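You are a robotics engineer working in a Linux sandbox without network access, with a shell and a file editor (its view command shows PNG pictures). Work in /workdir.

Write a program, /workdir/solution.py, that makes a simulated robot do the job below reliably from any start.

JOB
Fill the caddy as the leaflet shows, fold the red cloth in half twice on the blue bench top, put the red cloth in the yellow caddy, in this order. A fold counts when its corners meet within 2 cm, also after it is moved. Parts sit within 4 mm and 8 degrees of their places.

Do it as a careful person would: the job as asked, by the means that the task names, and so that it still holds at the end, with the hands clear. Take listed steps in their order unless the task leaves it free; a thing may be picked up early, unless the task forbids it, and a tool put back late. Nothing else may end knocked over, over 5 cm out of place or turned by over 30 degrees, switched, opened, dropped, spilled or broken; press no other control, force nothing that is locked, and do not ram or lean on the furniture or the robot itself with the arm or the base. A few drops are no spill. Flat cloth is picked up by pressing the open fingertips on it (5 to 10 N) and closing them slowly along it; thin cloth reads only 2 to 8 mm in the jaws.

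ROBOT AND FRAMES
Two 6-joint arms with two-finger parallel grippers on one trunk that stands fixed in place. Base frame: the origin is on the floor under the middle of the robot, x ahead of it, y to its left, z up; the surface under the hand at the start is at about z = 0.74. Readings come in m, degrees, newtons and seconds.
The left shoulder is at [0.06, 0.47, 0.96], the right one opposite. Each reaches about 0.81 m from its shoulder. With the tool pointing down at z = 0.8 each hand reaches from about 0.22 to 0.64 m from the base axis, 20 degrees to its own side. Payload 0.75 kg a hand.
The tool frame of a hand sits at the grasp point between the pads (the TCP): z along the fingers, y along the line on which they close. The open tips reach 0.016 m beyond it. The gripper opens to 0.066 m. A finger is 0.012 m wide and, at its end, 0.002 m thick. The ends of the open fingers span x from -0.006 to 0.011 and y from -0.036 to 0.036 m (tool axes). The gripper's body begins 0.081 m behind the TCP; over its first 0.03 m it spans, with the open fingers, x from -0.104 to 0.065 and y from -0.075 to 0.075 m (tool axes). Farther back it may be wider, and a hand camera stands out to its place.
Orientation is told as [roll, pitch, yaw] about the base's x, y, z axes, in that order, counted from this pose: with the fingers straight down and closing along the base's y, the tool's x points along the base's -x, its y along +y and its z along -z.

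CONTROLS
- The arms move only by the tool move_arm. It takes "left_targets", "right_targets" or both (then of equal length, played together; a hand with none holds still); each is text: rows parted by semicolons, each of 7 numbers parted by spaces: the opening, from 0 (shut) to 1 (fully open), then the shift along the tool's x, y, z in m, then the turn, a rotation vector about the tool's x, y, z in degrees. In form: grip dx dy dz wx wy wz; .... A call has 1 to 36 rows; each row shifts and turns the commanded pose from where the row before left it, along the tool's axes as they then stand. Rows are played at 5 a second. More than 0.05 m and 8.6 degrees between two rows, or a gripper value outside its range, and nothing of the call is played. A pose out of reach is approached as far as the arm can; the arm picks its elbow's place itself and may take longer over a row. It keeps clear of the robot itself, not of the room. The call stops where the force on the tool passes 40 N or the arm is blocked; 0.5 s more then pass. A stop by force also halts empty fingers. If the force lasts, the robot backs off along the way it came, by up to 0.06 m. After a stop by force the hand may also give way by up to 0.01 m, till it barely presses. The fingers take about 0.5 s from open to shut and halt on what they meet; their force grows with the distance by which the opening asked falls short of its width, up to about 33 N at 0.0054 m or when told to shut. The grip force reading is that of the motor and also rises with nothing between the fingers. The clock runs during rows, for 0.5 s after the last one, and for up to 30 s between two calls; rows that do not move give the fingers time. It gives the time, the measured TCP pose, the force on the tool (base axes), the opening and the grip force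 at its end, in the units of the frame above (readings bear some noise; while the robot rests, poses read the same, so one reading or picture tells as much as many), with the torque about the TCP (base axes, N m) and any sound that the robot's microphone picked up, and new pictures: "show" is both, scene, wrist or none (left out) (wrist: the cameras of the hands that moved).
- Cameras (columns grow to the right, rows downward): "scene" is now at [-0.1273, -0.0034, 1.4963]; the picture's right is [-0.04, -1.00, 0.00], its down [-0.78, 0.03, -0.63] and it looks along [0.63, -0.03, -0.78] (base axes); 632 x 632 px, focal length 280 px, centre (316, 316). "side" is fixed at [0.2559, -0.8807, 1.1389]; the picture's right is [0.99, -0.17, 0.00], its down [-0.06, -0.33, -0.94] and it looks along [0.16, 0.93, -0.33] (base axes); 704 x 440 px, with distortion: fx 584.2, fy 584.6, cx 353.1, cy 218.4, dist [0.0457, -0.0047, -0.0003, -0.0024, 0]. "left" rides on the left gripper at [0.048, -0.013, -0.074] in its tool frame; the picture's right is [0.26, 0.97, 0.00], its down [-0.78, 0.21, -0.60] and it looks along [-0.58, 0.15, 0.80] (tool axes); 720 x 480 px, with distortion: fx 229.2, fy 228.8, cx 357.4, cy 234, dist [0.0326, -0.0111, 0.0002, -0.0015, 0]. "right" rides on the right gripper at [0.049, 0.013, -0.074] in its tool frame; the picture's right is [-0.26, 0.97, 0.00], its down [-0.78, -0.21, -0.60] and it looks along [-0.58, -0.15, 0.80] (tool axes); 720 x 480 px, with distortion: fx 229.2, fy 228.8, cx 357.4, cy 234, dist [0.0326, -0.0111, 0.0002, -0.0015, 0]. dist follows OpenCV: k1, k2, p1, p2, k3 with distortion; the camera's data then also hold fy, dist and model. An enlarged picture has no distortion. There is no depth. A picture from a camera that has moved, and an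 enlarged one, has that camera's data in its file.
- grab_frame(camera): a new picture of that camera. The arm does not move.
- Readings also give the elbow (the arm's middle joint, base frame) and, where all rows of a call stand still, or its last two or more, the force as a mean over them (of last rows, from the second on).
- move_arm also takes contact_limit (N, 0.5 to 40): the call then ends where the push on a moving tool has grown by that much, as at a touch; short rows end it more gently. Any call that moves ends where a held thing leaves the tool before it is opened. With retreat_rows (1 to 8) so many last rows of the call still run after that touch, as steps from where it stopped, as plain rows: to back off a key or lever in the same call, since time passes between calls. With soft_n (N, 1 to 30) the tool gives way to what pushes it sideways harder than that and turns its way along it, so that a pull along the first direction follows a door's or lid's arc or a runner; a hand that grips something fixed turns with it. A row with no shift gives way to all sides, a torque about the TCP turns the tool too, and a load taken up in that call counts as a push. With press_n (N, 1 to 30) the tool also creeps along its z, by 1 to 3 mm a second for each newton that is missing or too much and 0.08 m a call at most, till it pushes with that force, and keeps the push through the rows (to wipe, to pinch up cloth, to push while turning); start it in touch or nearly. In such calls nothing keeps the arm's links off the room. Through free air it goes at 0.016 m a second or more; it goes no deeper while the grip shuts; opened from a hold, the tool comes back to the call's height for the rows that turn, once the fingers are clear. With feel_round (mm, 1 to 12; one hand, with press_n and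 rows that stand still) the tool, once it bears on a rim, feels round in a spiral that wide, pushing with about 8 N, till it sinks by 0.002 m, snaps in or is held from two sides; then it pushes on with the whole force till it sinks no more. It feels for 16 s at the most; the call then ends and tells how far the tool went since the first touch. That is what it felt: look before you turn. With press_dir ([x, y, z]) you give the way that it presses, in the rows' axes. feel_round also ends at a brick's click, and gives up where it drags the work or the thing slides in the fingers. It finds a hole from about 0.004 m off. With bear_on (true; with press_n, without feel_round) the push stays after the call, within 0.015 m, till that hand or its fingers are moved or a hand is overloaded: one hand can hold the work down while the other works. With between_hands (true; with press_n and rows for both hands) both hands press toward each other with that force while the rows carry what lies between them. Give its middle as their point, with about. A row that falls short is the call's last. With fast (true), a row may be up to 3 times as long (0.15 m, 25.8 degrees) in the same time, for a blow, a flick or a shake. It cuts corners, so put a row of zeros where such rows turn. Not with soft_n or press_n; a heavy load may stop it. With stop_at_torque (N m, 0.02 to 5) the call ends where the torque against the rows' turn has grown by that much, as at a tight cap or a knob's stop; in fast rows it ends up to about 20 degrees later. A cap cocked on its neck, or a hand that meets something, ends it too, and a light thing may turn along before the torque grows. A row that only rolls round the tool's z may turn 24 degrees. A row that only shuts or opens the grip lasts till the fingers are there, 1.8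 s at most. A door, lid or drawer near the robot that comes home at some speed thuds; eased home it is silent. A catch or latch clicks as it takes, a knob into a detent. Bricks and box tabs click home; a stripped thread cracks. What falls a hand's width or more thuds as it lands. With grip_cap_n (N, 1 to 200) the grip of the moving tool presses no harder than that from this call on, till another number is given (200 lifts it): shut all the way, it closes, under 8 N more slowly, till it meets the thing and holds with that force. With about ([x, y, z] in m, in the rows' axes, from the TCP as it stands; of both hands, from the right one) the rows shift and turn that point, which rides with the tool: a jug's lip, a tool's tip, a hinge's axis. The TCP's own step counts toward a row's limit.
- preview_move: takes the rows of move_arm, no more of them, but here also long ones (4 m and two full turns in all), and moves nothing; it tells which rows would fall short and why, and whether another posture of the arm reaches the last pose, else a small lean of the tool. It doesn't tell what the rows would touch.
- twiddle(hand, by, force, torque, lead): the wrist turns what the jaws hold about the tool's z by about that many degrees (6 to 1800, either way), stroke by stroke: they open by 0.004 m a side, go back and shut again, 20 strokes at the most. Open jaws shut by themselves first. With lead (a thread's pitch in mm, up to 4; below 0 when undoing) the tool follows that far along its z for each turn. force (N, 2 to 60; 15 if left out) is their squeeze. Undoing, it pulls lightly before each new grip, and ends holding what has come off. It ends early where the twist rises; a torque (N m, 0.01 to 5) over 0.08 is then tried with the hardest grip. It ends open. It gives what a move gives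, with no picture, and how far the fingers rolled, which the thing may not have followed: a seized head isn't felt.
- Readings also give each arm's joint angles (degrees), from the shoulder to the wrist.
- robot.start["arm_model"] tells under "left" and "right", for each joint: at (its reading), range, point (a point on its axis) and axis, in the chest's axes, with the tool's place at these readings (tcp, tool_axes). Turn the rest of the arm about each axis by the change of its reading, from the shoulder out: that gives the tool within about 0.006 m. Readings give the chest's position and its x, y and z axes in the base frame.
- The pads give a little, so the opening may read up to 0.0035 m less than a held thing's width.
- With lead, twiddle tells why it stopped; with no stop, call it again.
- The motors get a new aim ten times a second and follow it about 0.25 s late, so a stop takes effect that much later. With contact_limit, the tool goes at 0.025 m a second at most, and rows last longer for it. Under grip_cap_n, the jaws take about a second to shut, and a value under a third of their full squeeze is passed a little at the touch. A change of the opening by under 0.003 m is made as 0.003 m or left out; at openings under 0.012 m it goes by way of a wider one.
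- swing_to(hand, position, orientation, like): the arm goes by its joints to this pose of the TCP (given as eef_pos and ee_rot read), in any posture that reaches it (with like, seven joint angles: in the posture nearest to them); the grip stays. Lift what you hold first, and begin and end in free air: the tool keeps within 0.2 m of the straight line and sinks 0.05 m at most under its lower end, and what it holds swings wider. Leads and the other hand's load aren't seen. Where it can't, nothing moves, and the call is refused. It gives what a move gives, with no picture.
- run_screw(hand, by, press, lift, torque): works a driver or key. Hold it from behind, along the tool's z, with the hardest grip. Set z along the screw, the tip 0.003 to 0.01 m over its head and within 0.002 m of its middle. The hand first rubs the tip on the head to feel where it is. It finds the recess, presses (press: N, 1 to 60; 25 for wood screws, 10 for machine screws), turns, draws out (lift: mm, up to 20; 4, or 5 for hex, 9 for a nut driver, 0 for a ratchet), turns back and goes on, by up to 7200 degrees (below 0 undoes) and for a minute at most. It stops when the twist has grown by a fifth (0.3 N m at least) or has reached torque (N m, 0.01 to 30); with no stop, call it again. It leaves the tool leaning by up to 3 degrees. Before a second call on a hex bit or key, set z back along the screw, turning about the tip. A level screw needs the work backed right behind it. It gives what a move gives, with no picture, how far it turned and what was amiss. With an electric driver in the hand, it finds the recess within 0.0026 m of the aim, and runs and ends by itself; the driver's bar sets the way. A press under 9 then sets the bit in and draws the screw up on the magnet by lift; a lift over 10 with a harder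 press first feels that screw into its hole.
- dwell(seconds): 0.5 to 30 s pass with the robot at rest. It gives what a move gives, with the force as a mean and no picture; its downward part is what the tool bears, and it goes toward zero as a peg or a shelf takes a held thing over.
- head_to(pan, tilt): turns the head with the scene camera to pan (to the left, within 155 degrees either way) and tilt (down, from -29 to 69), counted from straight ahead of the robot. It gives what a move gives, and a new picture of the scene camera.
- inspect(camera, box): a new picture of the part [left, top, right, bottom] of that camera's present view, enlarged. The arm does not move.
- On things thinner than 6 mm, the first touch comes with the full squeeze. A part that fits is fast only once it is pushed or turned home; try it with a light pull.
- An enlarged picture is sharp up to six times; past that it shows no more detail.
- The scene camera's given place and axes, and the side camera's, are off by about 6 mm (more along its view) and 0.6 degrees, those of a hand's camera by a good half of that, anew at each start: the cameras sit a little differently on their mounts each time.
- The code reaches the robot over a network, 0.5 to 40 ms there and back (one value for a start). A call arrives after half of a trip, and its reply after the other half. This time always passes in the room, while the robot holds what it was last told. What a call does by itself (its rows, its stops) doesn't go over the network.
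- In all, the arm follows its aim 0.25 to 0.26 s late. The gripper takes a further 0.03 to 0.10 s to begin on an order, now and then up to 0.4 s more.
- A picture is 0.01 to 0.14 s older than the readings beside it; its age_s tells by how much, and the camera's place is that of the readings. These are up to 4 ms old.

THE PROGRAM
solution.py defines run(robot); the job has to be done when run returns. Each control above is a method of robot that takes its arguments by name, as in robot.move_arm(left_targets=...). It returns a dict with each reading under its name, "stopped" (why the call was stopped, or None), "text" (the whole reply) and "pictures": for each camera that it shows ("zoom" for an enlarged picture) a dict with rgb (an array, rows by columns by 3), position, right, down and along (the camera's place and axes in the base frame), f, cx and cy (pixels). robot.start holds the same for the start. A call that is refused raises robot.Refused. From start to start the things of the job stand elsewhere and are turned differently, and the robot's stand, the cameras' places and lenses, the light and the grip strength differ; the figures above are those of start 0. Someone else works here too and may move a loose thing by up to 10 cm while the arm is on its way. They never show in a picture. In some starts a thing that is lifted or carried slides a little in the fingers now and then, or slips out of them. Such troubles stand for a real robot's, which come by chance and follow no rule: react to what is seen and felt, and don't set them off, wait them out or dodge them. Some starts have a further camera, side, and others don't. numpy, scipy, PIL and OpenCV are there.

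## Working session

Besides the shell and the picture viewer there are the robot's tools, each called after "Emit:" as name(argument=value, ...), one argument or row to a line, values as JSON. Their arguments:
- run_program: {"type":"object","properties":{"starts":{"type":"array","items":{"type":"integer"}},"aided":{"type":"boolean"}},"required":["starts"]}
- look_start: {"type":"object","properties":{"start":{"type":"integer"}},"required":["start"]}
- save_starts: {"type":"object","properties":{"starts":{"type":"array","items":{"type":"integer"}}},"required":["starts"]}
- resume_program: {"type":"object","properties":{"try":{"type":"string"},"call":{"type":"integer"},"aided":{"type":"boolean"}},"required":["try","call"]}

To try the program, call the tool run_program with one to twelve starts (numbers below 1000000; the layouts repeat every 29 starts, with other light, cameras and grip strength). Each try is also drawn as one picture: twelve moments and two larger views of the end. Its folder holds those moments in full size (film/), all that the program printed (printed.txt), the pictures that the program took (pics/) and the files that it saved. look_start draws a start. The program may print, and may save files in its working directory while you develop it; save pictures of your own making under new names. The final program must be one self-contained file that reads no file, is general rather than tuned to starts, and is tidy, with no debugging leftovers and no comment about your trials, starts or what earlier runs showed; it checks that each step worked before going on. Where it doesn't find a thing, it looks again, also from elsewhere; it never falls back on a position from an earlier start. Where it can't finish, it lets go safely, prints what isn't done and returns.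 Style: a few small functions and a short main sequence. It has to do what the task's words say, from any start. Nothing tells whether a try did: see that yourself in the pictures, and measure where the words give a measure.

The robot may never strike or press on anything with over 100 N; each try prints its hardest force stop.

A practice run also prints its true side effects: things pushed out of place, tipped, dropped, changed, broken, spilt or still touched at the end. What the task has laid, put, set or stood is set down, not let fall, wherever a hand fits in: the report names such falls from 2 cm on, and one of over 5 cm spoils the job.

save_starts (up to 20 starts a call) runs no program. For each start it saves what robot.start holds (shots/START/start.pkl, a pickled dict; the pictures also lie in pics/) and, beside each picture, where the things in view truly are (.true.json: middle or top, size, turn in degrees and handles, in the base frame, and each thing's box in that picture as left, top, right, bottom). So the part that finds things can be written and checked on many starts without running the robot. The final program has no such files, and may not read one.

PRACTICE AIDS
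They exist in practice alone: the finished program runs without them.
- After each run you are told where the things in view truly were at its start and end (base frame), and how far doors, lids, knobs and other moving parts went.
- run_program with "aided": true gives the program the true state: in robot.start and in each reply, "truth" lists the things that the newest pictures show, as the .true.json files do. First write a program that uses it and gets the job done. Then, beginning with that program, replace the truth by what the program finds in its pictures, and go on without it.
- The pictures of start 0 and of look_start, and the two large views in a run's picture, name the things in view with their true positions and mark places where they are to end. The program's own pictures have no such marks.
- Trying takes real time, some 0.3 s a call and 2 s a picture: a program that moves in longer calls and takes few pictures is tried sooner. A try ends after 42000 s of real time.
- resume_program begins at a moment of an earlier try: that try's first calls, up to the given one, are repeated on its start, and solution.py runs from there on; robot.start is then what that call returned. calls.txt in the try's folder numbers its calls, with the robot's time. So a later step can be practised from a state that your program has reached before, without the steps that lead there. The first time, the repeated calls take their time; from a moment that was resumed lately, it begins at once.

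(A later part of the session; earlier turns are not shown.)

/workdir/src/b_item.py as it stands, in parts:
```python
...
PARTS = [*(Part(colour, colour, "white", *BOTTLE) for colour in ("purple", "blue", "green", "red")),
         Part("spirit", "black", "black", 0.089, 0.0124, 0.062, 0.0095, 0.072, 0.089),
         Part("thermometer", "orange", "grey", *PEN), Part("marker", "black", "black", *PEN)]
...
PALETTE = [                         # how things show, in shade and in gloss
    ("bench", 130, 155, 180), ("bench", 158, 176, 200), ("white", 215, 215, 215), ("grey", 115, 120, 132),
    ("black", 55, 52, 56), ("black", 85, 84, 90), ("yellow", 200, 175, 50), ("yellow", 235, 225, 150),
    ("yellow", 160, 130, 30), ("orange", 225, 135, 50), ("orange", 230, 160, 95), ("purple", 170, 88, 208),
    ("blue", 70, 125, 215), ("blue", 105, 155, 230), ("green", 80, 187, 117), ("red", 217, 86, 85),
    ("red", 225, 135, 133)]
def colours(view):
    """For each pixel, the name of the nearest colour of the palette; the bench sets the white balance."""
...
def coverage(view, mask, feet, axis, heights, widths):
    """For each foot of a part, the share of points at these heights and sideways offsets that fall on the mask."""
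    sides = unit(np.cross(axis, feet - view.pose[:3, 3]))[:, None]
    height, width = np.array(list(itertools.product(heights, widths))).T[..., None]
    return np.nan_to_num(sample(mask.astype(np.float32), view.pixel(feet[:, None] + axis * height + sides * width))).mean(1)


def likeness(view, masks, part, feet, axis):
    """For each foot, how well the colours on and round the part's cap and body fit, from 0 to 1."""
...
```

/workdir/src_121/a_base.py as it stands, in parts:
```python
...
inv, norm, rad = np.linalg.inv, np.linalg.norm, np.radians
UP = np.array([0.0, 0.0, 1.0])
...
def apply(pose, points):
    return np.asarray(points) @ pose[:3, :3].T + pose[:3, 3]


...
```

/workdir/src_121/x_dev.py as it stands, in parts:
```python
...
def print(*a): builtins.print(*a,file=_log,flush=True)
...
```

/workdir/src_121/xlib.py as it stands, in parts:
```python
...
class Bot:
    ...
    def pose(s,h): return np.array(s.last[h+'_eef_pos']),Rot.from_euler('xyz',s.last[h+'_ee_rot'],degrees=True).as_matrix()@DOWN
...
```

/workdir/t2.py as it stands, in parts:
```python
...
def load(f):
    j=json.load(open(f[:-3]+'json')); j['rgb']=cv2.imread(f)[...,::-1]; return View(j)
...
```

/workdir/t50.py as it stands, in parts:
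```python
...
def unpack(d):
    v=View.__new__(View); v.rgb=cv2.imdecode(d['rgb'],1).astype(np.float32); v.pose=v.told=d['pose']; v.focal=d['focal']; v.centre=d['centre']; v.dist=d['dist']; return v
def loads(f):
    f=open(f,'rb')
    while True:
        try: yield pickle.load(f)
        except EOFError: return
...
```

```bash
cd /workdir && cat src/e_haul.py src/g_main.py src/x_dev.py src/x_dev2.py src/l1.py src/l3.py; cat mk.sh mkf.sh ly.py t62.py
```

```text
# ---------------------------------------------------------------- sliding the caddy

BERTHS = [on_bench(point) for point in ((0.385, -0.125), (0.37, -0.13), (0.35, -0.135))]   # the left hand reaches the bay there
PIVOT = frame(origin=(0.06, 0, 0))  # the filled caddy turns most readily about this point
WALL_GRIPS = np.array([             # in the caddy's frame; none leans over the parts
    tip_pose((x, y, 0.013 + 0.008 * np.sin(tilt)), yaw, tilt)
    for xs, ys, yaws, tilts in [([-0.128], (-0.08, 0, 0.06), (90, -90), (0, 15, 30)),
                                ((-0.085, -0.04), (-0.122, 0.122), [0], (0, 15, 30)),
                                ([-0.04], (-0.122, 0.122), [180], [0]), ([-0.08], (-0.122, 0.122), [180], (0, 15))]
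    for x, y, yaw, tilt in itertools.product(xs, ys, rad(yaws), rad(tilts))])


def find_clutter(cell):
    """Points of the bench that something other than the filled caddy covers."""
    view = overview(cell)
    covered = np.float32(colours(view) != "bench")
    own = [caddy_corners(cell.caddy, 0.008), *(corners_round(part, seat(cell.caddy, part), 0.005) for part in PARTS)]
    for points in own:
        view.blank(covered, points)
    points = np.array(list(itertools.product(np.arange(0.18, 0.76, 0.01), np.arange(-0.8, 0.3, 0.01), [BENCH])))
    return points[sample(cv2.blur(covered, (5, 5)), view.pixel(points)[None])[0] > 0.6]


def swept(route, clutter):
    """How many points of the clutter the caddy meets in these poses."""
    return (np.abs(apply_each(inv(route), clutter[None])[0, ..., :2]) < 0.145).all(-1).any(0).sum()


def routes(start, goal):
    """Ways for the caddy, as poses a short step apart: its pivot goes by a third place, and it turns on the way."""
    (first, last), yaw = ((pose @ PIVOT)[:2, 3] for pose in (start, goal)), heading(start[:, 0])
    spin = heading((inv(start) @ goal)[:, 0])
    places = [first, last, *itertools.product((0.42, 0.46, 0.5), (min(first[1], last[1]) - 0.04, (first[1] + last[1]) / 2))]
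    spins = [spin] if abs(spin) < rad(140) else [spin, spin - 2 * np.pi * np.sign(spin)]
    for spin, via, share in itertools.product(spins, places, (0, 0.5, 1)):
        stops, steps = np.array([[*first, yaw], [*via, yaw + spin * share], [*last, yaw + spin]]), []
        for a, b in itertools.pairwise(stops):
            steps += list(np.linspace(a, b, int(np.ceil(norm((b - a) / [0.02, 0.02, rad(7)]))), endpoint=False))
        yield np.array([on_bench(step, step[2]) @ inv(PIVOT) for step in steps + [stops[-1]]])


def grip_costs(arm, route):
    """For each step of a route and each wall grip: how hard it wrings the fingers; inf where the arm can't follow."""
    hands = route[:, None] @ WALL_GRIPS
    points, wrists = hands[..., :3, 3], hands[..., :3, 3] - WRIST * hands[..., :3, 2]
    stretch, outward = norm(wrists - arm.shoulder, axis=-1), unit((wrists - arm.shoulder)[..., :2])
    lean, spin = ((hands[..., :2, 2] * outward).sum(-1), np.cross(hands[..., :3, 1], UP)[..., :2])
    fine = ((0.22 + 0.5 * lean < stretch) & (stretch < 0.575) & ((spin * outward).sum(-1) > np.cos(rad(150)))
            & (np.minimum(points, (points + wrists) / 2)[..., 0] > 0.29))
    weights = apply_each(route, np.array([[[0.04, 0, 0]]]))[0, :, 0]
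    shifts, turns = np.diff(weights, axis=0), np.diff(np.unwrap([heading(pose[:, 0]) for pose in route]))
    lengths = np.hypot(norm(shifts, axis=1), 0.1 * turns)[:, None]
    torques = 0.1 ** 2 * turns[:, None] + np.cross(weights[1:, None] - points[1:], shifts[:, None])[..., 2]
    return np.where(fine[1:] & fine[:-1], lengths * (1 + np.abs(lean[1:]) + (torques / lengths / 0.08) ** 4), np.inf)


def plan_haul(arm, route, clutter):
    """The cost of a route with its best grips, the first of these, and the part of the route that it serves."""
    totals, lasts = np.zeros(len(WALL_GRIPS)), np.zeros(len(WALL_GRIPS), int)
    for costs in grip_costs(arm, route)[::-1]:
        change = totals > totals.min() + 0.5
        totals, lasts = costs + np.where(change, totals.min() + 0.5, totals), np.where(change, 1, lasts + 1)
    return totals.min() + 0.05 * swept(route, clutter), WALL_GRIPS[totals.argmin()], route[:lasts[totals.argmin()] + 1]


def haul(cell, goals, within):
    """Slide the caddy by its wall to the clearest of some poses, till its corners are about that near their places."""
    arm, clutter = cell.right, find_clutter(cell)
    goal = min(goals, key=lambda goal: swept(goal[None], clutter))
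    print('goal',goal[:2,3],[swept(g[None],clutter) for g in goals]) #DEV
    for slack in np.linspace(0, 0.014, 8):
        if norm(gap(cell.caddy, goal) * np.repeat([1, 0.11], 3)) < within + slack:
            return
        cost, grip, route = min((plan_haul(arm, route, clutter) for route in routes(cell.caddy, goal)), key=lambda plan: plan[0])
        print('haul',round(cost,2),len(route),grip[:3,3],np.degrees([heading(grip[:,1])-np.pi/2,np.arccos(-grip[2,2])]).round(),route[-1][:2,3],round(np.degrees(heading(route[-1][:,0])))) #DEV
        if cost == np.inf:
            break
        try:
            slide_by_wall(arm, route @ grip)
        except Trouble as trouble:
            print(f"{trouble}; trying again")
        arm.jaws(0.2, 0.3)
        arm.move(arm.raised(arm.hand(), 0.04), arm.raised(arm.hand(), 0.15), step=0.02)
        survey(cell)
        caddy_truth(cell,route[-1]) #DEV
    raise Trouble("the caddy doesn't slide to its place")


def slide_by_wall(arm, hands):
    """Pinch the caddy's wall with the first of these poses and go slowly through the others, bearing some weight.
    The caddy lags in its turn, which wrings the fingers apart; the hand makes up for that at the end."""
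    arm.swing(arm.raised(hands[0], 0.16))
    arm.jaws(0.3)
    arm.sight(fit_caddy, 40, 0.025)
    arm.move(arm.raised(hands[0], 0.04))
    arm.settle(arm.raised(hands[0], 0.025), 0.003)
    arm.move(hands[0], step=0.008)
    arm.jaws(0.22, 0.16, 0.1, 0, 0, grip_cap_n=200)
    say(arm,'wall',hands[0]) #DEV
    wall = arm.reading("finger_gap")
    if not 0.002 < wall < 0.009:
        raise Trouble("the fingers missed the caddy's wall")
    arm.move(*(shifted(blend(a, b, share), UP * 0.004) for a, b in itertools.pairwise(hands) for share in (1 / 3, 2 / 3, 1)))
    say(arm,'hauled',hands[-1]) #DEV
    lag = np.sign(gap(arm.hand(), hands[-1])[5]) * min((arm.reading("finger_gap") - wall) / 0.014, rad(15))
    if abs(lag) > rad(3):
        arm.move(*(arm.eased(leaned(shifted(hands[-1], UP * 0.004), UP * lag * share)) for share in np.linspace(0.2, 1, 5)))
        say(arm,f'led {np.degrees(lag):.0f}',hands[-1]) #DEV


# ---------------------------------------------------------------- the job

def withdraw(cell):
    """Let go safely: what a hand holds is lowered first."""
    for arm in cell.arms:
        with contextlib.suppress(Trouble, cell.robot.Refused):
            drop = (arm.tip() if arm.held is None else (arm.hand() @ arm.held)[:3, 3])[2] - BENCH - 0.01
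            if arm.grip == 0 and arm.reading("finger_gap") > 0.001 and drop > 0.01:
                arm.move(arm.eased(shifted(arm.hand(), -UP * drop)), contact_limit=15)
        with contextlib.suppress(Trouble, cell.robot.Refused):
            arm.held = None
            arm.jaws(max(arm.grip, 0.7))
            if arm.tip()[2] < BENCH + 0.15:
                rise(arm)


def persist(cell, step, *arguments, till=None):
    """Take a step with the cloth, and anew after a mishap; `till` looks whether it has worked."""
    for _ in range(3):
        try:
            outcome = step(cell, *arguments)
            if till is None:
                return outcome
        except Trouble as trouble:
            print(f"{trouble}; trying again")
            withdraw(cell)
        if till and till():
            return
    raise Trouble(f"the step '{step.__name__.replace('_', ' ')}' doesn't work")


def halved(cell, size, side):
    """Whether the cloth, which had that depth and width, is now half as long on one side."""
    cloth = see_cloth(cell)
    seen = np.array([cloth.depth, cloth.width])
    if np.abs(seen - size / (1 + np.eye(2)[side])).max() < 0.035:
        return True
    if np.abs(seen - size).max() < 0.045:
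        return False
    raise Trouble("the cloth is out of shape")


def in_bay(cell):
    """Whether the cloth lies in the caddy's bay."""
    cloth = see_cloth(cell)
    cloth_truth(cell,'bay',F=cell.caddy@frame(origin=BAY)) #DEV
    return norm((apply(inv(cell.caddy), cloth.middle) - BAY)[:2]) < 0.07


def fold(cell):
    flat = see_cloth(cell)
    size = np.array([flat.depth, flat.width])
    persist(cell, first_fold, flat.depth, till=lambda: halved(cell, size, 0))
    cell.more=dict(size=size); save(cell,'fold1') #DEV
    persist(cell, second_fold, persist(cell, Brink, END_GRIP), till=lambda: halved(cell, size / (2, 1), 1))


def put_away(cell):
    """Slide the caddy within the left hand's reach, lay the cloth in it, and slide it back."""
    overview(cell)
    home = cell.caddy
    haul(cell, BERTHS, 0.018)
    try:
        cell.left.doubt[range(12, 15), range(12, 15)] += 0.008 ** 2
        calibrate(cell.left)
        errors = cell.left.errors
        persist(cell, turn_cloth)
        cell.more=dict(home=home,errors=errors); save(cell,'turned') #DEV
        persist(cell, lay_in, persist(cell, Brink, CORNER_GRIP), errors, till=lambda: in_bay(cell))
        save(cell,'laid') #DEV
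    finally:
        withdraw(cell)
        haul(cell, [home], 0.026)


def check(cell):
    missing = [part.name for part in PARTS if not seated(cell, part)] + ["cloth"] * (not in_bay(cell))
    if missing:
        raise Trouble(f"not seen in the caddy: {', '.join(missing)}")


def run(robot):
    cell = Cell(robot)
    todo = {"fill the caddy": fill, "fold the cloth": fold, "put the cloth in the caddy": put_away, "check it all": check}
    try:
        _note(robot.start) #DEV
        survey(cell)
        if TRUTH: cell.G=to_scene(cell) #DEV
        for arm in cell.arms:
            calibrate(arm)
            arm.park()
        for name, step in list(todo.items()):
            step(cell)
            del todo[name]
            save(cell,step.__name__) #DEV
        print("The job is done.")
    except Exception as trouble:
        import traceback; print(traceback.format_exc()[-900:]) #DEV
        withdraw(cell)
        print(f"Stopped, because {trouble}. Not done: {', '.join(todo)}.")
import pickle
np.set_printoptions(precision=3,suppress=True,linewidth=170)
TRUTH={}
import builtins
_log=open('log.txt','w')
def print(*a): builtins.print(*a,file=_log,flush=True)
_call=Cell.call
def _note(r):
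    for t in r.get('truth') or []: TRUTH[t['name']+('T' if 'top' in t else '')]=t
def _spy(self,control,**a):
    r=_call(self,control,**a); _note(r)
    if r.get('stopped'): print('STOP',r['time_s'],r['stopped'][:90],[(r[s+'_eef_pos'],r[s+'_force']) for s in ('left','right') if s+' hand' in r['stopped']])
    extra=[l for l in r['text'].split('\n') if not l.startswith(('left_','right_','time_s','chest','head pan','truth','left joints','right joints','stopped','stops so')) and l.strip()]
    if extra and control in ('move_arm','swing_to'): print('TEXT',r.get('time_s'),' | '.join(extra)[:260])
    return r
Cell.call=_spy
U=np.repeat([1e3,57.3],3)
LAYS=np.array([[0.455, -0.2, 0.384, 0.258], [0.51, -0.227, 0.398, 0.266], [0.509, -0.284, 0.399, 0.239], [0.534, -0.249, 0.385, 0.236], [0.44, -0.045, 0.404, 0.432], [0.511, -0.257, 0.401, 0.272], [0.56, -0.494, 0.455, 0.02], [0.455, -0.35, 0.384, 0.06], [0.557, -0.21, 0.459, 0.298], [0.496, -0.358, 0.41, 0.104], [0.455, -0.2, 0.41, 0.204], [0.471, -0.299, 0.384, 0.208], [0.474, -0.45, 0.415, 0.072], [0.505, -0.15, 0.447, 0.284], [0.455, -0.3, 0.387, 0.146], [0.487, -0.394, 0.405, 0.165], [0.507, -0.344, 0.383, 0.118], [0.455, -0.2, 0.415, 0.232], [0.51, -0.259, 0.407, 0.264], [0.481, -0.324, 0.418, 0.088], [0.539, -0.256, 0.397, 0.171], [0.447, -0.406, 0.377, 0.079], [0.526, -0.317, 0.388, 0.114], [0.48, -0.354, 0.385, 0.134], [0.483, -0.216, 0.386, 0.219], [0.455, -0.2, 0.403, 0.221], [0.473, -0.22, 0.414, 0.266], [0.488, -0.237, 0.413, 0.227], [0.565, -0.34, 0.419, 0.154]])
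def layout():
    return int(np.argmin(norm(LAYS-[*TRUTH['yellow caddy']['centre'][:2],*TRUTH['red cloth']['centre'][:2]],axis=1)))
def say(arm,tag='',goal=None):
    H=arm.hand()
    print(tag,arm.side[0],'t',arm.cell.reply['time_s'],H[:3,3],'' if goal is None else (gap(goal,H)*U).round(1),'F',arm.reading('force'),'gap',arm.reading('finger_gap'),arm.reading('gripper_force'))
def to_scene(cell):
    t=TRUTH['yellow caddy']; return cell.caddy@inv(frame(turn(UP*rad(t['yaw'])),(*t['centre'][:2],BENCH)))
def cloth_old(cell,tag='',pic=True):
    if not hasattr(cell,'cbox'):
        m=np.array(TRUTH['red cloth']['centre']); cell.cbox=m+np.array([[-.2,.25,0],[.2,-.25,0],[.2,.25,.12],[-.2,-.25,0]])
    if pic: cell.scene(cell.cbox)
    t=TRUTH['red cloth']; c=apply(cell.G,t['own_corners'])
    print(tag,'cloth',(c-[0,0,.74]).__mul__(1000).round().astype(int).tolist(),t['top_z'],t.get('lies_open')); return c

def guarded(f):
    def run(robot):
        try: f(robot)
        except Exception:
            import traceback; print(traceback.format_exc()[-700:])
    return run
N={'purple':'purple capped bottle','blue':'blue capped bottle','green':'green capped bottle','red':'red capped bottle','spirit':'small spirit bottle','thermometer':'thermometer case','marker':'black labelling marker'}
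D=[]
def keep(tag,v,arm,part,**more):
    D.append(dict(tag=tag,k=part.name,rgb=cv2.imencode('.png',v.rgb.astype(np.uint8))[1],pose=v.pose,focal=v.focal,centre=v.centre,dist=v.dist,hand=arm.hand(),truth=dict(TRUTH.get(N[part.name],{})),caddy=arm.cell.caddy,**more))
    pickle.dump(D[-1],open('d.pkl','ab'))
def err(cell,part,pose):
    t=TRUTH.get(N[part.name])
    if not t: return ''
    return ((apply(pose,UP*part.height/2)-apply(cell.G,t['centre']))*1e3).round(1),round((np.degrees(heading(pose[:,0])-heading(cell.G[:,0]))-t['yaw']+90+180)%360-180),t['tilt']
def again(robot):
    """pop the next queued experiment and rebuild the cell of its try"""
    import os,types
    jobs=eval(open('/workdir/queue.txt').read())
    here=np.array(robot.start['left_joint angles']); t=robot.start['time_s']
    for i,(name,kw) in enumerate(jobs):
        if not any(abs(float(l.split()[1])-t)<.11 and 'swing_to' in l for l in open(f'/workdir/runs/{name}/calls.txt') if l[0].isdigit()): continue
        try: os.close(os.open(f'/workdir/q/{i}',os.O_CREAT|os.O_EXCL)); break
        except FileExistsError: pass
    print('JOB',i,name,kw)
    s=pickle.load(open(f"/workdir/runs/{kw.pop('state',name)}/{kw.pop('file','state')}.pkl","rb"))
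    first=s.get('start') or pickle.load(open(f"/workdir/shots/{name.split('start')[1]}/start.pkl",'rb'))
    cell=Cell(types.SimpleNamespace(start=first)); cell.robot,cell.reply,cell.first,cell.more=robot,robot.start,first,s.get('more',{}); _note(first)
    cell.caddy,cell.G,cell.scene_error=s['caddy'],s['G'],s['se']
    for a,e in zip(cell.arms,s['errors']): a.errors,a.doubt,a.aim,a.leaning=e; a.grip=.45
    cell.lenses['scene']=View(cell.call('head_to',pan=s.get('pan',0),tilt=50)['pictures']['scene'])
    return cell,kw
V=dict(off=.0035,tilt=6,most=41,skip=0,tab=.024,gx=.06,hz=.003,hn=4,ex=.008,ey=.002)
def own(cell): return apply(cell.G, TRUTH['red cloth']['own_corners'])
def spread(c): return int(round(1e3*max(norm(a-b) for a in c for b in c)))
def mm(x): return (np.array(x)*1e3).round().astype(int).tolist()
def cloth_truth(cell,tag,seen=None,pic=False,F=None):
    if not TRUTH: return
    if pic:
        m=apply(cell.G,TRUTH['red cloth']['centre']); t=cell.left.tip(); m=(m+t)/2 if t[2]<1.06 else m; m[2]=.8; cell.scene(m+np.array([[-.15,.25,-.06],[.15,-.25,0],[.15,.2,.14],[-.15,-.25,-.06]]))
    c=own(cell); t=TRUTH['red cloth']
    print('C',tag,cell.reply['time_s'],mm(c[0]-[0,0,BENCH]),'rel',mm(c[1:]-c[0]),'S',spread(c),'pairs',spread(c[[0,3]]),spread(c[[1,2]]),t['top_z'],t['lies_open'],
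      '' if F is None else ('inF',mm(apply(inv(F),c)[:,:2].mean(0)),mm(apply(inv(F),apply(cell.G,t['corners']))[:,:2])))
    if seen is not None: print('  seen',mm((seen.corners-apply(cell.G,t['corners'])[[np.argmin(norm(apply(cell.G,t['corners'])-k,axis=1)) for k in seen.corners]])[:,:2]),'box-own',mm((seen.corner(0)-c[0])[:2]),mm((seen.corner(1)-c[1])[:2]),'size',mm([seen.depth,seen.width]),round(np.degrees(heading(seen.ahead))))
def intool(arm):
    if TRUTH: print('  tool',mm(apply(inv(arm.hand()@TIP),own(arm.cell))),arm.reading('finger_gap'),arm.reading('gripper_force'))
def caddy_truth(cell,pose):
    if not TRUTH: return
    t=TRUTH['yellow caddyT']; T=cell.G@frame(turn(UP*rad(t['yaw'])),(*t['top'][:2],BENCH))@frame(origin=(.028,0,0))
    print('caddy',T[:2,3],t['yaw'],'off plan',(gap(pose,T)*U).round()[[0,1,5]],'seen',(gap(T,cell.caddy)*U).round()[[0,1,5]],[np.r_[e[0],e[2]].round().astype(int).tolist() for p in PARTS for e in [err(cell,p,seat(T,p))] if e])
def begin(robot,arms=(0,1)):
    cell=Cell(robot); _note(robot.start); k=layout(); survey(cell); cell.G=to_scene(cell)
    for i in arms: calibrate(cell.arms[i]); cell.arms[i].park()
    return cell,k
def save(cell,name='state'):
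    if not TRUTH: return
    cell.clear(); cell.left.swing(tool_pose((0.27,0.62,1.085),rad(35))); print('SAVE',name,cell.reply['time_s']); pickle.dump(dict(start=getattr(cell,'first',cell.robot.start),more=getattr(cell,'more',{}),errors=[(a.errors,a.doubt,a.aim,a.leaning) for a in cell.arms],caddy=cell.caddy,G=cell.G,se=cell.scene_error,pan=round(cell.reply['head pan, tilt'][0]/10)*10),open(name+'.pkl','wb'))
def start_no(robot):
    import glob
    for f in glob.glob('/workdir/shots/*/start.pkl'):
        s=pickle.load(open(f,'rb'))
        if s['left_joint angles']==robot.start['left_joint angles'] and np.allclose(s['pictures']['scene']['position'],robot.start['pictures']['scene']['position'],atol=1e-5): return int(f.split('/')[-2])
    return -1
def inF(cell,tag,F,pic=False):
    if not TRUTH: return
    if pic: cell.scene(apply(F,[[-.18,.03,0],[.05,-.42,0],[.05,.03,.2],[-.18,-.42,0]]))
    c=apply(inv(F),own(cell)); print('F',tag,mm(c[[0,3,1,2]]),'d',mm((c[[0,3]].mean(0)-c[[1,2]].mean(0))[:2]),'S',spread(c),cell.left.reading('finger_gap'))
def ab(cell,poses):
    if not TRUTH: return
    cell.view=cell.scene(box_round(cell.cloth.outline,.04)); c=own(cell); out=[]
    for arm,n,f in ((cell.left,0,3),(cell.right,1,2)):
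        u=unit(c[f]-c[n]); t=arm.tip(); out.append(np.array([(t-c[n])@u,(c[f]-t)@u]))
    return np.array(out)
def pack(v): return dict(rgb=cv2.imencode('.png',v.rgb.astype(np.uint8))[1],pose=v.pose,focal=v.focal,centre=v.centre,dist=v.dist)
def pinch_note(cell,poses,A):
    if not TRUTH: return
    C=ab(cell,poses)
    print('Q',*[f"| t{np.degrees(np.arccos(-poses[a][2,2])):.0f} {mm(A[i,0]-A[i,1])} {mm(A[i]-C[i])} ={mm(C[i,0]-C[i,1])} g{a.reading('finger_gap')*1e4:.0f}" for i,a in enumerate(poses)])
    pickle.dump(dict(before=pack(cell.cloth.view),after=pack(cell.view),tips=[a.tip() for a in poses],own=own(cell),A=A,C=C,gaps=[a.reading('finger_gap') for a in poses]),open('pinch.pkl','ab'))
def lnote(cell,tag):
    if not TRUTH: return
    cell.scene([[.28,-.03,.74],[.6,-.03,.74],[.55,.25,.92],[.28,.25,.74]]); c=own(cell); l,r=cell.left.tip(),cell.right.tip()
    print('L',tag,'left',mm(c[0]-l),mm(c[3]-l),'right',mm(c[1]-r),mm(c[2]-r),'pairs',spread(c[[0,3]]),spread(c[[1,2]]),'bend',[round(float(a.bend(a.hand())),2) for a in cell.arms])
import types
def fresh(robot,n):
    first=pickle.load(open(f"/workdir/shots/{n}/start.pkl",'rb'))
    cell=Cell(types.SimpleNamespace(start=first)); cell.robot,cell.reply,cell.first=robot,robot.start,first
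    for a in cell.arms: a.aim=a.read(); a.stopped=True; a.grip=.7
    cell.lenses['scene']=View(cell.call('head_to',pan=0,tilt=50)['pictures']['scene'])
    survey(cell); t=TRUTH['yellow caddyT']; cell.G=cell.caddy@inv(frame(turn(UP*rad(t['yaw'])),(*t['top'][:2],BENCH))@frame(origin=(.028,0,0)))
    return cell
def topple(cell,part,rng):
    view=overview(cell); spots,pose=free_spots(cell,view),locate(cell,view,part)
    arm,goal,grip,yaw=choose_move(cell,spots,part,pose[:3,3])
    take(arm,part,pose,grip)
    for _ in range(3000):
        spot=spots[rng.integers(len(spots))] if part.height>.1 or _>300 else pose[:3,3]
        goal=frame(turn(along(rng.uniform(0,6.3))*rad(35))@turn(UP*rng.uniform(-1,1)),spot+UP*(part.radius*.6+.006))
        if arm.manages(goal@inv(arm.held)) and (goal@inv(arm.held))[0,3]-.1*(goal@inv(arm.held))[0,2]>.28: break
    arm.carry(arm.raised(goal@inv(arm.held),.12)); arm.move(goal@inv(arm.held),step=.02); let_go(arm,.035); cell.call('dwell',seconds=2)
    overview(cell); print('TOPPLED',part.name,TRUTH[N[part.name]]['centre'],TRUTH[N[part.name]]['tilt'])
@guarded
def run(robot):
    if robot.start['time_s']>1:
        cell=fresh(robot,227)
        for a in cell.arms: calibrate(a); a.park()
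        return stow(cell,PARTS[2])
    cell,k=begin(robot); rng=np.random.default_rng(k)
    for part in (PARTS[k%4],PARTS[4+k%3]):
        try: topple(cell,part,rng); save(cell,part.name); stow(cell,part); print('DONE',part.name)
        except Trouble as e: print('FAILED',e); withdraw(cell)
#!/bin/bash
cd /workdir; cat src/a_base.py src/b_view.py src/b_item.py src/c_arm.py $(for f in "$@"; do echo src/$f.py; done) > solution.py; python3 -m py_compile solution.py; date
#!/bin/bash
/workdir/mk.sh d_fill e_haul f_fold x_dev x_dev2 g_main x_resume
import sys,glob,re
for d in sorted(glob.glob(f'runs/{sys.argv[1]}_*'),key=lambda d:int(d.split('start')[1])):
    o=[]; on=False; last=''
    for l in open(d+'/log.txt'):
        w=l.split()
        if l.startswith('TOPPLED'): on=True; o.append('\n   '+l[8:].strip())
        elif l.startswith(('DONE','FAILED')): on=False; o.append(l.strip())
        elif 'Error' in l: o.append(l)
        elif not on: continue
        elif l.startswith('cand'): last=w[3]
        elif l.startswith('loc'): o.append('| L'+last+re.sub(r'\.\d*| ','',re.search(r'array\((.*)\)$',l.strip())[1]) if 'array' in l else '| L?')
        elif l.startswith('plan'): o.append(w[1][0]+re.findall(r'\[ *(\d+)',l)[1]+'*'*('LYING' in l))
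        elif l.startswith('take'): o.append('t'+w[3])
        elif l.startswith('held') and 'stood' not in o[-1]: o.append('h'+w[1]) if o[-1][0]=='t' else None
        elif l.startswith('stood'): o.append('stood'+w[-1][:-1])
        elif l.startswith('STOP') and 'sank' not in l: o.append('{'+l[5:80]+'}')
        elif 'trying again' in l: o.append('<'+l.split(';')[0][4:50]+'>')
    print(d.split('start')[1],*o)
from t50 import *
import glob
ims=[];seen=set()
for d in sorted(glob.glob('runs/130_*')):
    sh=[float(l.split()[3]) for l in open(d+'/log.txt') if l.startswith('cand')]
    for r,s in zip((r for r in loads(d+'/d.pkl') if r['tag']=='cand'),sh):
        part=[p for p in PARTS if p.name==r['k']][0]
        e=norm(apply(r['fit'],UP*part.height/2)-apply(r['G'],r['truth']['centre']))
        key=(d,r['k'],round(e/.03))
        if s>.47 and e>.02 and key not in seen:
            seen.add(key); v=unpack(r); im=v.rgb.astype(np.uint8)[...,::-1].copy()
            px=v.pixel(apply(r['fit'],part_edges(part,apply(inv(r['fit']),v.pose[:3,3]))[0]))
            for p in px: cv2.circle(im,tuple(p.astype(int)),1,(0,255,255),-1)
            c=px.mean(0); h=max(np.ptp(px,axis=0))*.8
            im=cv2.resize(cv2.getRectSubPix(im,(int(2*h),)*2,tuple(c)),(260,260))
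            cv2.putText(im,f"{d[14:]} {r['k'][:5]} {s} z{v.pose[2,3]:.1f} y{v.pose[1,3]:.1f}",(3,16),0,.5,(0,0,255),1); ims.append(im)
while len(ims)%6: ims.append(ims[0]*0)
cv2.imwrite('v/a.png',np.vstack([np.hstack(ims[i:i+6]) for i in range(0,len(ims),6)]))
```

```bash
cd /workdir && cat t50.py; for r in $(ls runs | cut -c1-3 | sort -u | tail -32); do n=$(ls runs/${r}_*/d.pkl 2>/dev/null | wc -l); c=$(cat runs/${r}_*/log.txt 2>/dev/null | grep -c '^cand'); echo -n "$r:$n/$c "; done; nproc; df -h /workdir | tail -1
```

```text
import sys,pickle,types
src=''.join(open(f'/workdir/src/{n}.py').read() for n in 'a_base b_view b_item c_arm d_fill e_haul f_fold'.split())
exec(src)
np.set_printoptions(precision=3,suppress=True,linewidth=170)
def unpack(d):
    v=View.__new__(View); v.rgb=cv2.imdecode(d['rgb'],1).astype(np.float32); v.pose=v.told=d['pose']; v.focal=d['focal']; v.centre=d['centre']; v.dist=d['dist']; return v
def loads(f):
    f=open(f,'rb')
    while True:
        try: yield pickle.load(f)
        except EOFError: return
if __name__=='__main__':
  for s in sys.argv[1:]:
    for d in loads(f'runs/{s}/pinch.pkl'):
        c=Cloth(unpack(d['before'])); print(s,c.corners[:,:2].tolist())
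        for near,far,side in ((0,3,1),(1,2,-1)):
            outward,farward=c.leftward*side,unit(c.corners[far]-c.corners[near])
            p=c.corners[[near,far]].mean(0)-outward*.036
            print(side,(c.rim(p,farward)-p)@farward,(c.rim(p,-farward)-p)@farward)
        cv2.imwrite('v/a.png',c.view.rgb[...,::-1])
097:12/123 098:0/0 099:0/0 100:0/0 101:0/0 102:0/0 103:12/104 104:0/0 105:0/0 106:0/0 107:1/0 108:0/0 109:1/0 110:12/117 111:0/0 112:0/0 114:0/0 115:12/114 116:0/0 117:12/116 118:0/0 119:0/0 120:0/0 121:12/110 122:0/0 123:0/0 124:0/0 125:0/0 127:1/0 128:0/0 129:1/16 130:12/1158 2
/dev/vda        252G   11G   71G  13% /
```

```bash
cd /workdir && cat > t63.py <<'E'
from t50 import *
import glob,collections
for run in ('097','103','110','115','117','121','130'):
    c=collections.Counter()
    for d in sorted(glob.glob(f'runs/{run}_*'))[:2]:
        for r in loads(d+'/d.pkl'): c[r['tag'],tuple(k for k in r if k in('G','T','fit','guess'))]+=1
    print(run,c)
E
python3 t63.py; grep -h '^cand' runs/{097,103,110,115,117,121}_*/log.txt | awk '{print $2,$3,$4}' | sort -k3 -n | awk '$3<0.75' | tr '\n' ';'
```

```text
097 Counter({('held', ('fit', 'guess')): 46, ('over', ('T', 'G')): 35, ('cand', ('fit', 'G')): 19, ('take', ('fit', 'guess')): 17})
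103 Counter({('held', ('fit', 'guess')): 45, ('over', ('T', 'G')): 38, ('cand', ('fit', 'G')): 21, ('take', ('fit', 'guess')): 21})
110 Counter({('held', ('fit', 'guess')): 50, ('over', ('T', 'G')): 40, ('cand', ('fit', 'G')): 28, ('take', ('fit', 'guess')): 18})
115 Counter({('held', ('fit', 'guess')): 42, ('over', ('T', 'G')): 36, ('cand', ('fit', 'G')): 14, ('take', ('fit', 'guess')): 14})
117 Counter({('held', ('fit', 'guess')): 44, ('over', ('T', 'G')): 36, ('cand', ('fit', 'G')): 15, ('take', ('fit', 'guess')): 15})
121 Counter({('held', ('fit', 'guess')): 48, ('over', ('T', 'G')): 39, ('cand', ('fit', 'G')): 17, ('take', ('fit', 'guess')): 17})
130 Counter({('cand', ('fit', 'guess', 'G')): 261, ('over', ('T', 'G')): 33, ('held', ('fit', 'guess')): 28, ('take', ('fit', 'guess')): 25})
red 0.003 0.0;red 0.06 0.0;thermometer 0.003 0.0;thermometer 0.003 0.0;thermometer 0.06 0.01;red 0.003 0.03;red 0.06 0.03;red 0.06 0.03;red 0.003 0.04;thermometer 0.06 0.04;red 0.003 0.05;red 0.06 0.05;red 0.003 0.07;red 0.003 0.07;red 0.06 0.07;red 0.003 0.08;red 0.003 0.08;red 0.06 0.08;red 0.06 0.08;spirit 0.06 0.08;thermometer 0.003 0.08;red 0.06 0.09;spirit 0.003 0.09;thermometer 0.06 0.11;red 0.003 0.12;spirit 0.003 0.12;spirit 0.06 0.12;thermometer 0.003 0.12;thermometer 0.06 0.12;spirit 0.003 0.13;spirit 0.06 0.14;thermometer 0.06 0.14;red 0.06 0.16;spirit 0.003 0.16;thermometer 0.003 0.16;spirit 0.003 0.19;spirit 0.06 0.19;marker 0.003 0.2;marker 0.003 0.2;spirit 0.06 0.2;marker 0.003 0.21;thermometer 0.003 0.21;thermometer 0.06 0.21;thermometer 0.06 0.21;marker 0.003 0.22;marker 0.003 0.22;marker 0.003 0.22;spirit 0.003 0.22;thermometer 0.003 0.22;spirit 0.003 0.23;spirit 0.003 0.23;thermometer 0.003 0.23;thermometer 0.06 0.23;marker 0.003 0.24;marker 0.003 0.24;spirit 0.06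 0.24;spirit 0.06 0.24;spirit 0.06 0.24;red 0.003 0.25;spirit 0.003 0.25;marker 0.003 0.26;marker 0.003 0.26;marker 0.003 0.26;spirit 0.06 0.26;spirit 0.003 0.27;spirit 0.06 0.28;red 0.003 0.29;spirit 0.06 0.3;marker 0.06 0.33;marker 0.06 0.33;spirit 0.003 0.34;red 0.06 0.37;spirit 0.003 0.38;spirit 0.06 0.38;red 0.06 0.4;marker 0.003 0.42;marker 0.003 0.45;marker 0.003 0.47;thermometer 0.003 0.51;marker 0.003 0.56;thermometer 0.003 0.57;thermometer 0.003 0.58;thermometer 0.003 0.58;thermometer 0.003 0.58;marker 0.003 0.59;marker 0.003 0.59;marker 0.003 0.6;marker 0.003 0.6;spirit 0.003 0.6;thermometer 0.003 0.61;marker 0.003 0.62;spirit 0.003 0.62;thermometer 0.003 0.62;thermometer 0.003 0.62;thermometer 0.003 0.62;spirit 0.003 0.63;thermometer 0.003 0.63;thermometer 0.003 0.63;marker 0.003 0.64;spirit 0.003 0.64;thermometer 0.003 0.65;marker 0.003 0.66;spirit 0.003 0.66;spirit 0.003 0.66;thermometer 0.003 0.66;marker 0.003 0.67;spirit 0.003 0.67;spirit 0.003 0.67;spirit 0.003 0.67;thermometer 0.003 0.67;thermometer 0.003 0.67;marker 0.003 0.68;marker 0.003 0.68;marker 0.003 0.68;marker 0.003 0.69;marker 0.003 0.69;spirit 0.003 0.69;spirit 0.003 0.69;thermometer 0.003 0.69;thermometer 0.003 0.69;marker 0.003 0.7;marker 0.003 0.7;marker 0.003 0.7;marker 0.003 0.7;marker 0.003 0.7;marker 0.003 0.7;marker 0.003 0.7;marker 0.003 0.7;marker 0.003 0.7;spirit 0.003 0.7;spirit 0.003 0.7;thermometer 0.003 0.7;thermometer 0.003 0.7;thermometer 0.003 0.7;thermometer 0.003 0.7;thermometer 0.003 0.7;thermometer 0.003 0.7;thermometer 0.003 0.7;thermometer 0.003 0.7;marker 0.003 0.71;marker 0.003 0.71;marker 0.003 0.71;marker 0.003 0.71;marker 0.003 0.71;marker 0.003 0.71;marker 0.003 0.71;marker 0.003 0.71;marker 0.003 0.71;marker 0.003 0.71;marker 0.003 0.71;marker 0.003 0.71;spirit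 0.003 0.71;thermometer 0.003 0.71;thermometer 0.003 0.71;thermometer 0.003 0.71;green 0.003 0.72;marker 0.003 0.72;marker 0.003 0.72;marker 0.003 0.72;marker 0.003 0.72;marker 0.003 0.72;marker 0.003 0.72;marker 0.003 0.72;marker 0.003 0.72;marker 0.003 0.72;marker 0.003 0.72;marker 0.003 0.72;marker 0.003 0.72;purple 0.003 0.72;spirit 0.003 0.72;spirit 0.003 0.72;thermometer 0.003 0.72;thermometer 0.003 0.72;thermometer 0.003 0.72;thermometer 0.003 0.72;thermometer 0.003 0.72;thermometer 0.003 0.72;thermometer 0.003 0.72;thermometer 0.003 0.72;blue 0.003 0.73;green 0.003 0.73;green 0.003 0.73;marker 0.003 0.73;marker 0.003 0.73;marker 0.003 0.73;marker 0.003 0.73;marker 0.003 0.73;marker 0.003 0.73;marker 0.003 0.73;marker 0.003 0.73;marker 0.003 0.73;marker 0.003 0.73;marker 0.003 0.73;marker 0.003 0.73;spirit 0.003 0.73;spirit 0.003 0.73;spirit 0.003 0.73;spirit 0.003 0.73;spirit 0.003 0.73;thermometer 0.003 0.73;thermometer 0.003 0.73;thermometer 0.003 0.73;thermometer 0.003 0.73;blue 0.003 0.74;green 0.003 0.74;marker 0.003 0.74;marker 0.003 0.74;marker 0.003 0.74;marker 0.003 0.74;marker 0.003 0.74;marker 0.003 0.74;marker 0.003 0.74;marker 0.06 0.74;red 0.003 0.74;spirit 0.003 0.74;spirit 0.003 0.74;thermometer 0.003 0.74;thermometer 0.003 0.74;thermometer 0.003 0.74;thermometer 0.003 0.74;thermometer 0.003 0.74;thermometer 0.003 0.74;thermometer 0.003 0.74;thermometer 0.003 0.74;
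```

```bash
cd /workdir && cat > t63.py <<'E'
from t50 import *
import glob,collections
from multiprocessing import Pool
def one(d):
    out=[]; seen=set()
    sh=[(float(l.split()[2]),float(l.split()[3])) for l in open(d+'/log.txt') if l.startswith('cand')]
    for i,(r,(lean,s)) in enumerate(zip((r for r in loads(d+'/d.pkl') if r['tag']=='cand'),sh)):
        if s<.4 or r['G'] is None or not r['truth']: continue
        part=[p for p in PARTS if p.name==r['k']][0]
        e=norm(apply(r['fit'],UP*part.height/2)-apply(r['G'],r['truth']['centre']))
        key=(r['k'],tuple((r['fit'][:3,3]/.02).round()),round(r['pose'][2,3],1),round(r['pose'][1,3],1),lean)
        if key in seen: continue
        seen.add(key)
        v=unpack(r); t=colours(v); m=(t==part.cap,t==part.body); f,a=r['fit'][None,:3,3],r['fit'][:3,2]
        cap=coverage(v,m[0],f,a,np.linspace(part.cap_foot+.002,part.height-.002,5),np.linspace(-.7,.7,5)*part.cap_radius)[0]
        body=coverage(v,m[1],f,a,np.linspace(.005,part.shoulder-.005,9),np.linspace(-.7,.7,5)*part.radius)[0]
        out.append(dict(d=d,i=i,k=r['k'],lean=lean,s=s,e=e,tilt=r['truth']['tilt'],cam=round(v.pose[2,3],1),cap=cap,body=body,like=likeness(v,m,part,f,a)[0],fit=r['fit']))
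    return out
if __name__=='__main__':
    ds=[d for run in ('097','103','110','115','117','121','129','130') for d in sorted(glob.glob(f'runs/{run}_*'))]
    R=sum(Pool(2).map(one,ds),[]); pickle.dump(R,open('cands.pkl','wb'))
E
time python3 t63.py; cat > t64.py <<'E'
import pickle,numpy as np
R=pickle.load(open('cands.pkl','rb'))
for r in R: r['ok']=r['e']<.02 and (r['lean']==.1)==(r['tilt']>45)
for k in 'purple blue green red spirit thermometer marker'.split():
  for ly in (0,1):
    T=[r for r in R if r['k']==k and r['ok'] and (r['lean']==.1)==ly]
    if T: print(k,ly,len(T),*[f+str(np.percentile([r[f] for r in T],[0,2,10,50]).round(2)) for f in ('s','cap','body','like')])
for r in sorted((r for r in R if not r['ok']),key=lambda r:(r['k'],-r['s'])):
    if r['s']>.45: print(r['d'][5:],r['i'],r['k'],r['lean'],r['cam'],'e',round(r['e'],3),r['tilt'],*[f"{f} {r[f]:.2f}" for f in ('s','cap','body','like')],r['fit'][:3,3].round(2))
E
python3 t64.py
```

```text
purple 0 76 s[0.72 0.8  0.87 0.94] cap[0.96 0.97 1.   1.  ] body[0.6  0.68 0.8  0.89] like[0.2  0.8  0.88 0.96]
purple 1 2 s[0.66 0.66 0.68 0.78] cap[0.52 0.52 0.54 0.6 ] body[0.98 0.98 0.98 0.98] like[0.33 0.34 0.36 0.49]
blue 0 79 s[0.73 0.76 0.86 0.93] cap[0.94 1.   1.   1.  ] body[0.4  0.48 0.68 0.85] like[0.48 0.63 0.8  0.92]
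blue 1 6 s[0.82 0.83 0.85 0.9 ] cap[0.43 0.44 0.46 0.62] body[0.91 0.91 0.91 0.93] like[0.39 0.39 0.43 0.55]
green 0 76 s[0.72 0.73 0.8  0.96] cap[0.99 1.   1.   1.  ] body[0.35 0.37 0.66 0.81] like[0.6  0.6  0.8  0.92]
green 1 5 s[0.75 0.75 0.77 0.88] cap[0.48 0.5  0.54 0.64] body[0.84 0.85 0.9  1.  ] like[0.43 0.43 0.46 0.51]
red 0 79 s[0.74 0.78 0.87 0.96] cap[1. 1. 1. 1.] body[0.28 0.39 0.72 0.89] like[0.5  0.54 0.82 0.94]
red 1 6 s[0.82 0.82 0.82 0.94] cap[0.04 0.09 0.27 0.52] body[0.98 0.98 0.99 1.  ] like[0.05 0.1  0.3  0.65]
spirit 0 77 s[0.6  0.63 0.67 0.77] cap[0.97 1.   1.   1.  ] body[0.12 0.3  0.37 0.61] like[0.49 0.6  0.64 0.77]
spirit 1 4 s[0.52 0.54 0.6  0.8 ] cap[0.2  0.23 0.36 0.87] body[0.   0.01 0.05 0.4 ] like[0.07 0.08 0.11 0.35]
thermometer 0 112 s[0.51 0.58 0.65 0.75] cap[0.53 0.55 0.64 0.92] body[0.   0.   0.   0.42] like[0.22 0.24 0.28 0.58]
thermometer 1 5 s[0.8  0.8  0.82 0.86] cap[0.4  0.42 0.51 0.69] body[0.   0.   0.   0.32] like[0.15 0.16 0.17 0.2 ]
marker 0 123 s[0.42 0.51 0.68 0.74] cap[0.76 0.92 0.93 0.97] body[0.35 0.78 0.79 0.87] like[0.51 0.66 0.79 1.  ]
130_start1 16 blue 0.003 1.2 e 0.111 90 s 0.99 cap 0.17 body 0.09 like 0.12 [ 0.26 -0.11  0.74]
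130_start10 10 green 0.06 1.2 e 0.037 90 s 0.51 cap 0.40 body 0.60 like 0.11 [ 0.3  -0.1   0.74]
130_start10 38 green 0.003 1.2 e 0.053 89 s 0.51 cap 0.60 body 0.00 like 0.11 [ 0.26 -0.07  0.74]
130_start10 51 green 0.06 1.2 e 0.042 89 s 0.50 cap 0.57 body 0.01 like 0.13 [ 0.24 -0.07  0.74]
130_start10 14 green 0.06 1.2 e 0.036 90 s 0.49 cap 0.00 body 0.20 like 0.00 [ 0.3  -0.1   0.74]
130_start11 102 marker 0.06 1.5 e 0.057 89 s 0.67 cap 1.00 body 0.97 like 1.00 [ 0.28 -0.13  0.74]
110_start11 7 marker 0.003 1.5 e 0.027 0 s 0.66 cap 0.50 body 0.96 like 0.32 [0.64 0.02 0.75]
130_start11 110 marker 0.06 1.5 e 0.062 89 s 0.64 cap 0.96 body 0.98 like 0.61 [ 0.27 -0.13  0.74]
130_start11 98 marker 0.003 1.5 e 0.022 0 s 0.60 cap 0.64 body 1.00 like 0.67 [0.63 0.02 0.74]
130_start2 41 marker 0.1 1.5 e 0.439 69 s 0.48 cap 1.00 body 1.00 like 0.26 [ 0.38 -0.58  0.76]
130_start5 40 marker 0.06 1.5 e 0.349 89 s 0.47 cap 0.44 body 0.11 like 0.23 [0.7  0.06 0.74]
130_start8 12 marker 0.06 1.5 e 0.493 89 s 0.47 cap 0.34 body 0.16 like 0.17 [0.76 0.14 0.74]
130_start12 1 purple 0.003 1.5 e 0.034 90 s 0.54 cap 0.25 body 1.00 like 0.42 [ 0.44 -0.24  0.74]
130_start11 25 red 0.003 1.2 e 0.187 90 s 1.00 cap 0.44 body 0.61 like 0.36 [ 0.28 -0.11  0.74]
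130_start7 25 red 0.003 1.2 e 0.174 90 s 0.87 cap 0.80 body 0.00 like 0.18 [ 0.27 -0.27  0.74]
130_start0 25 spirit 0.06 1.5 e 0.279 90 s 0.53 cap 0.65 body 0.64 like 0.41 [0.66 0.06 0.74]
130_start0 47 spirit 0.06 1.2 e 0.316 90 s 0.52 cap 0.11 body 0.05 like 0.12 [0.69 0.06 0.74]
130_start0 103 spirit 0.1 1.5 e 0.299 90 s 0.49 cap 0.84 body 0.60 like 0.18 [0.64 0.06 0.75]
130_start3 45 spirit 0.06 1.5 e 0.484 90 s 0.49 cap 0.36 body 0.12 like 0.14 [0.72 0.03 0.74]
130_start3 37 spirit 0.06 1.5 e 0.045 90 s 0.48 cap 0.27 body 0.11 like 0.09 [ 0.3  -0.24  0.74]
130_start9 79 spirit 0.06 1.2 e 0.379 90 s 0.46 cap 0.34 body 0.19 like 0.10 [0.73 0.   0.74]
130_start10 133 thermometer 0.06 1.2 e 0.411 89 s 0.84 cap 0.00 body 0.56 like 0.00 [ 0.25 -0.09  0.74]
130_start10 202 thermometer 0.003 1.2 e 0.378 89 s 0.78 cap 0.00 body 0.00 like 0.01 [ 0.39 -0.07  0.75]
130_start10 146 thermometer 0.003 1.2 e 0.494 89 s 0.68 cap 0.00 body 0.02 like 0.00 [0.61 0.05 0.74]
130_start7 235 thermometer 0.06 1.5 e 0.616 89 s 0.48 cap 0.05 body 0.03 like 0.05 [0.69 0.01 0.74]
real	1m22.398s
user	2m11.536s
sys	0m19.545s
```

```bash
cd /workdir && cat > t65.py <<'E'
from t50 import *
ims=[]
pal={n:rgb for n,*rgb in PALETTE[::-1]}
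for a in sys.argv[1:]:
    d,i=a.split(':'); r=[r for r in loads(f'runs/{d}/d.pkl') if r['tag']=='cand'][int(i)]
    v=unpack(r); t=colours(v); seg=np.zeros(v.rgb.shape,np.uint8)
    for n in pal: seg[t==n]=pal[n]
    b=v.rgb[v.rgb[...,2]>1.1*v.rgb[...,0]+5]; print(a,len(b)/t.size,np.median(b,0),np.median(v.rgb.reshape(-1,3),0))
    ims.append(np.vstack([cv2.resize(x,(300,220)) for x in (v.rgb.astype(np.uint8),seg)]))
cv2.imwrite('v/a.png',np.hstack(ims)[...,::-1])
E
python3 t65.py 130_start1:16 130_start11:25 130_start7:25 130_start10:38; python3 - <<'E'
import pickle
for r in pickle.load(open('/workdir/cands.pkl','rb')):
    if r['e']<.02 and (r['cam']<1.4 or r['lean']==.1): print(r['d'][5:],r['i'],r['k'],r['lean'],r['cam'],*[f"{f} {r[f]:.2f}" for f in ('s','cap','body','like')])
E
```

```text
130_start1:16 0.8224268095896726 [158. 183. 195.] [155. 181. 194.]
130_start11:25 0.7850564776394652 [176. 190. 208.] [177. 189. 207.]
130_start7:25 0.7923236514522821 [146. 170. 193.] [146. 168. 191.]
130_start10:38 0.48426118026740433 [142. 166. 179.] [146. 160. 156.]
110_start1 16 thermometer 0.003 1.2 s 0.72 cap 0.68 body 0.00 like 0.22
129_start227 9 green 0.1 1.2 s 0.79 cap 0.64 body 1.00 like 0.50
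129_start227 14 green 0.1 1.5 s 0.88 cap 0.74 body 1.00 like 0.68
130_start0 7 purple 0.1 1.5 s 0.90 cap 0.68 body 0.98 like 0.64
130_start1 7 blue 0.1 1.5 s 0.89 cap 0.61 body 0.93 like 0.59
130_start1 25 blue 0.1 1.5 s 0.82 cap 0.64 body 0.91 like 0.48
130_start1 26 blue 0.1 1.5 s 0.88 cap 0.48 body 0.91 like 0.50
130_start1 50 thermometer 0.1 1.5 s 0.84 cap 0.40 body 0.36 like 0.15
130_start1 68 thermometer 0.1 1.2 s 0.86 cap 0.72 body 0.00 like 0.20
130_start1 102 thermometer 0.1 1.2 s 0.80 cap 0.72 body 0.01 like 0.20
130_start10 31 green 0.1 1.5 s 0.75 cap 0.48 body 1.00 like 0.43
130_start10 73 thermometer 0.1 1.5 s 0.86 cap 0.68 body 0.32 like 0.34
130_start10 115 thermometer 0.1 1.5 s 0.90 cap 0.69 body 0.32 like 0.30
130_start11 58 red 0.1 1.5 s 0.83 cap 0.68 body 1.00 like 0.67
130_start11 91 red 0.1 1.5 s 0.93 cap 0.50 body 1.00 like 0.54
130_start12 41 spirit 0.1 1.5 s 0.81 cap 1.00 body 0.80 like 0.48
130_start2 7 green 0.1 1.5 s 0.92 cap 1.00 body 1.00 like 1.00
130_start3 31 red 0.1 1.5 s 0.96 cap 0.65 body 1.00 like 0.66
130_start5 15 blue 0.1 1.5 s 0.99 cap 1.00 body 0.94 like 0.96
130_start5 30 blue 0.1 1.5 s 0.99 cap 1.00 body 0.93 like 0.96
130_start6 5 green 0.1 1.5 s 0.88 cap 0.62 body 0.84 like 0.51
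130_start6 45 spirit 0.1 1.2 s 0.84 cap 0.74 body 0.16 like 0.21
130_start7 63 red 0.1 1.2 s 0.82 cap 0.04 body 0.98 like 0.05
130_start7 96 red 0.1 1.5 s 0.95 cap 0.52 body 1.00 like 0.66
130_start7 162 red 0.1 1.5 s 0.95 cap 0.52 body 1.00 like 0.64
130_start8 5 purple 0.1 1.2 s 0.66 cap 0.52 body 0.98 like 0.33
130_start9 13 blue 0.1 1.5 s 0.90 cap 0.43 body 0.94 like 0.39
130_start9 59 spirit 0.1 1.2 s 0.78 cap 1.00 body 0.64 like 0.70
130_start9 97 spirit 0.1 1.2 s 0.52 cap 0.20 body 0.00 like 0.07
```

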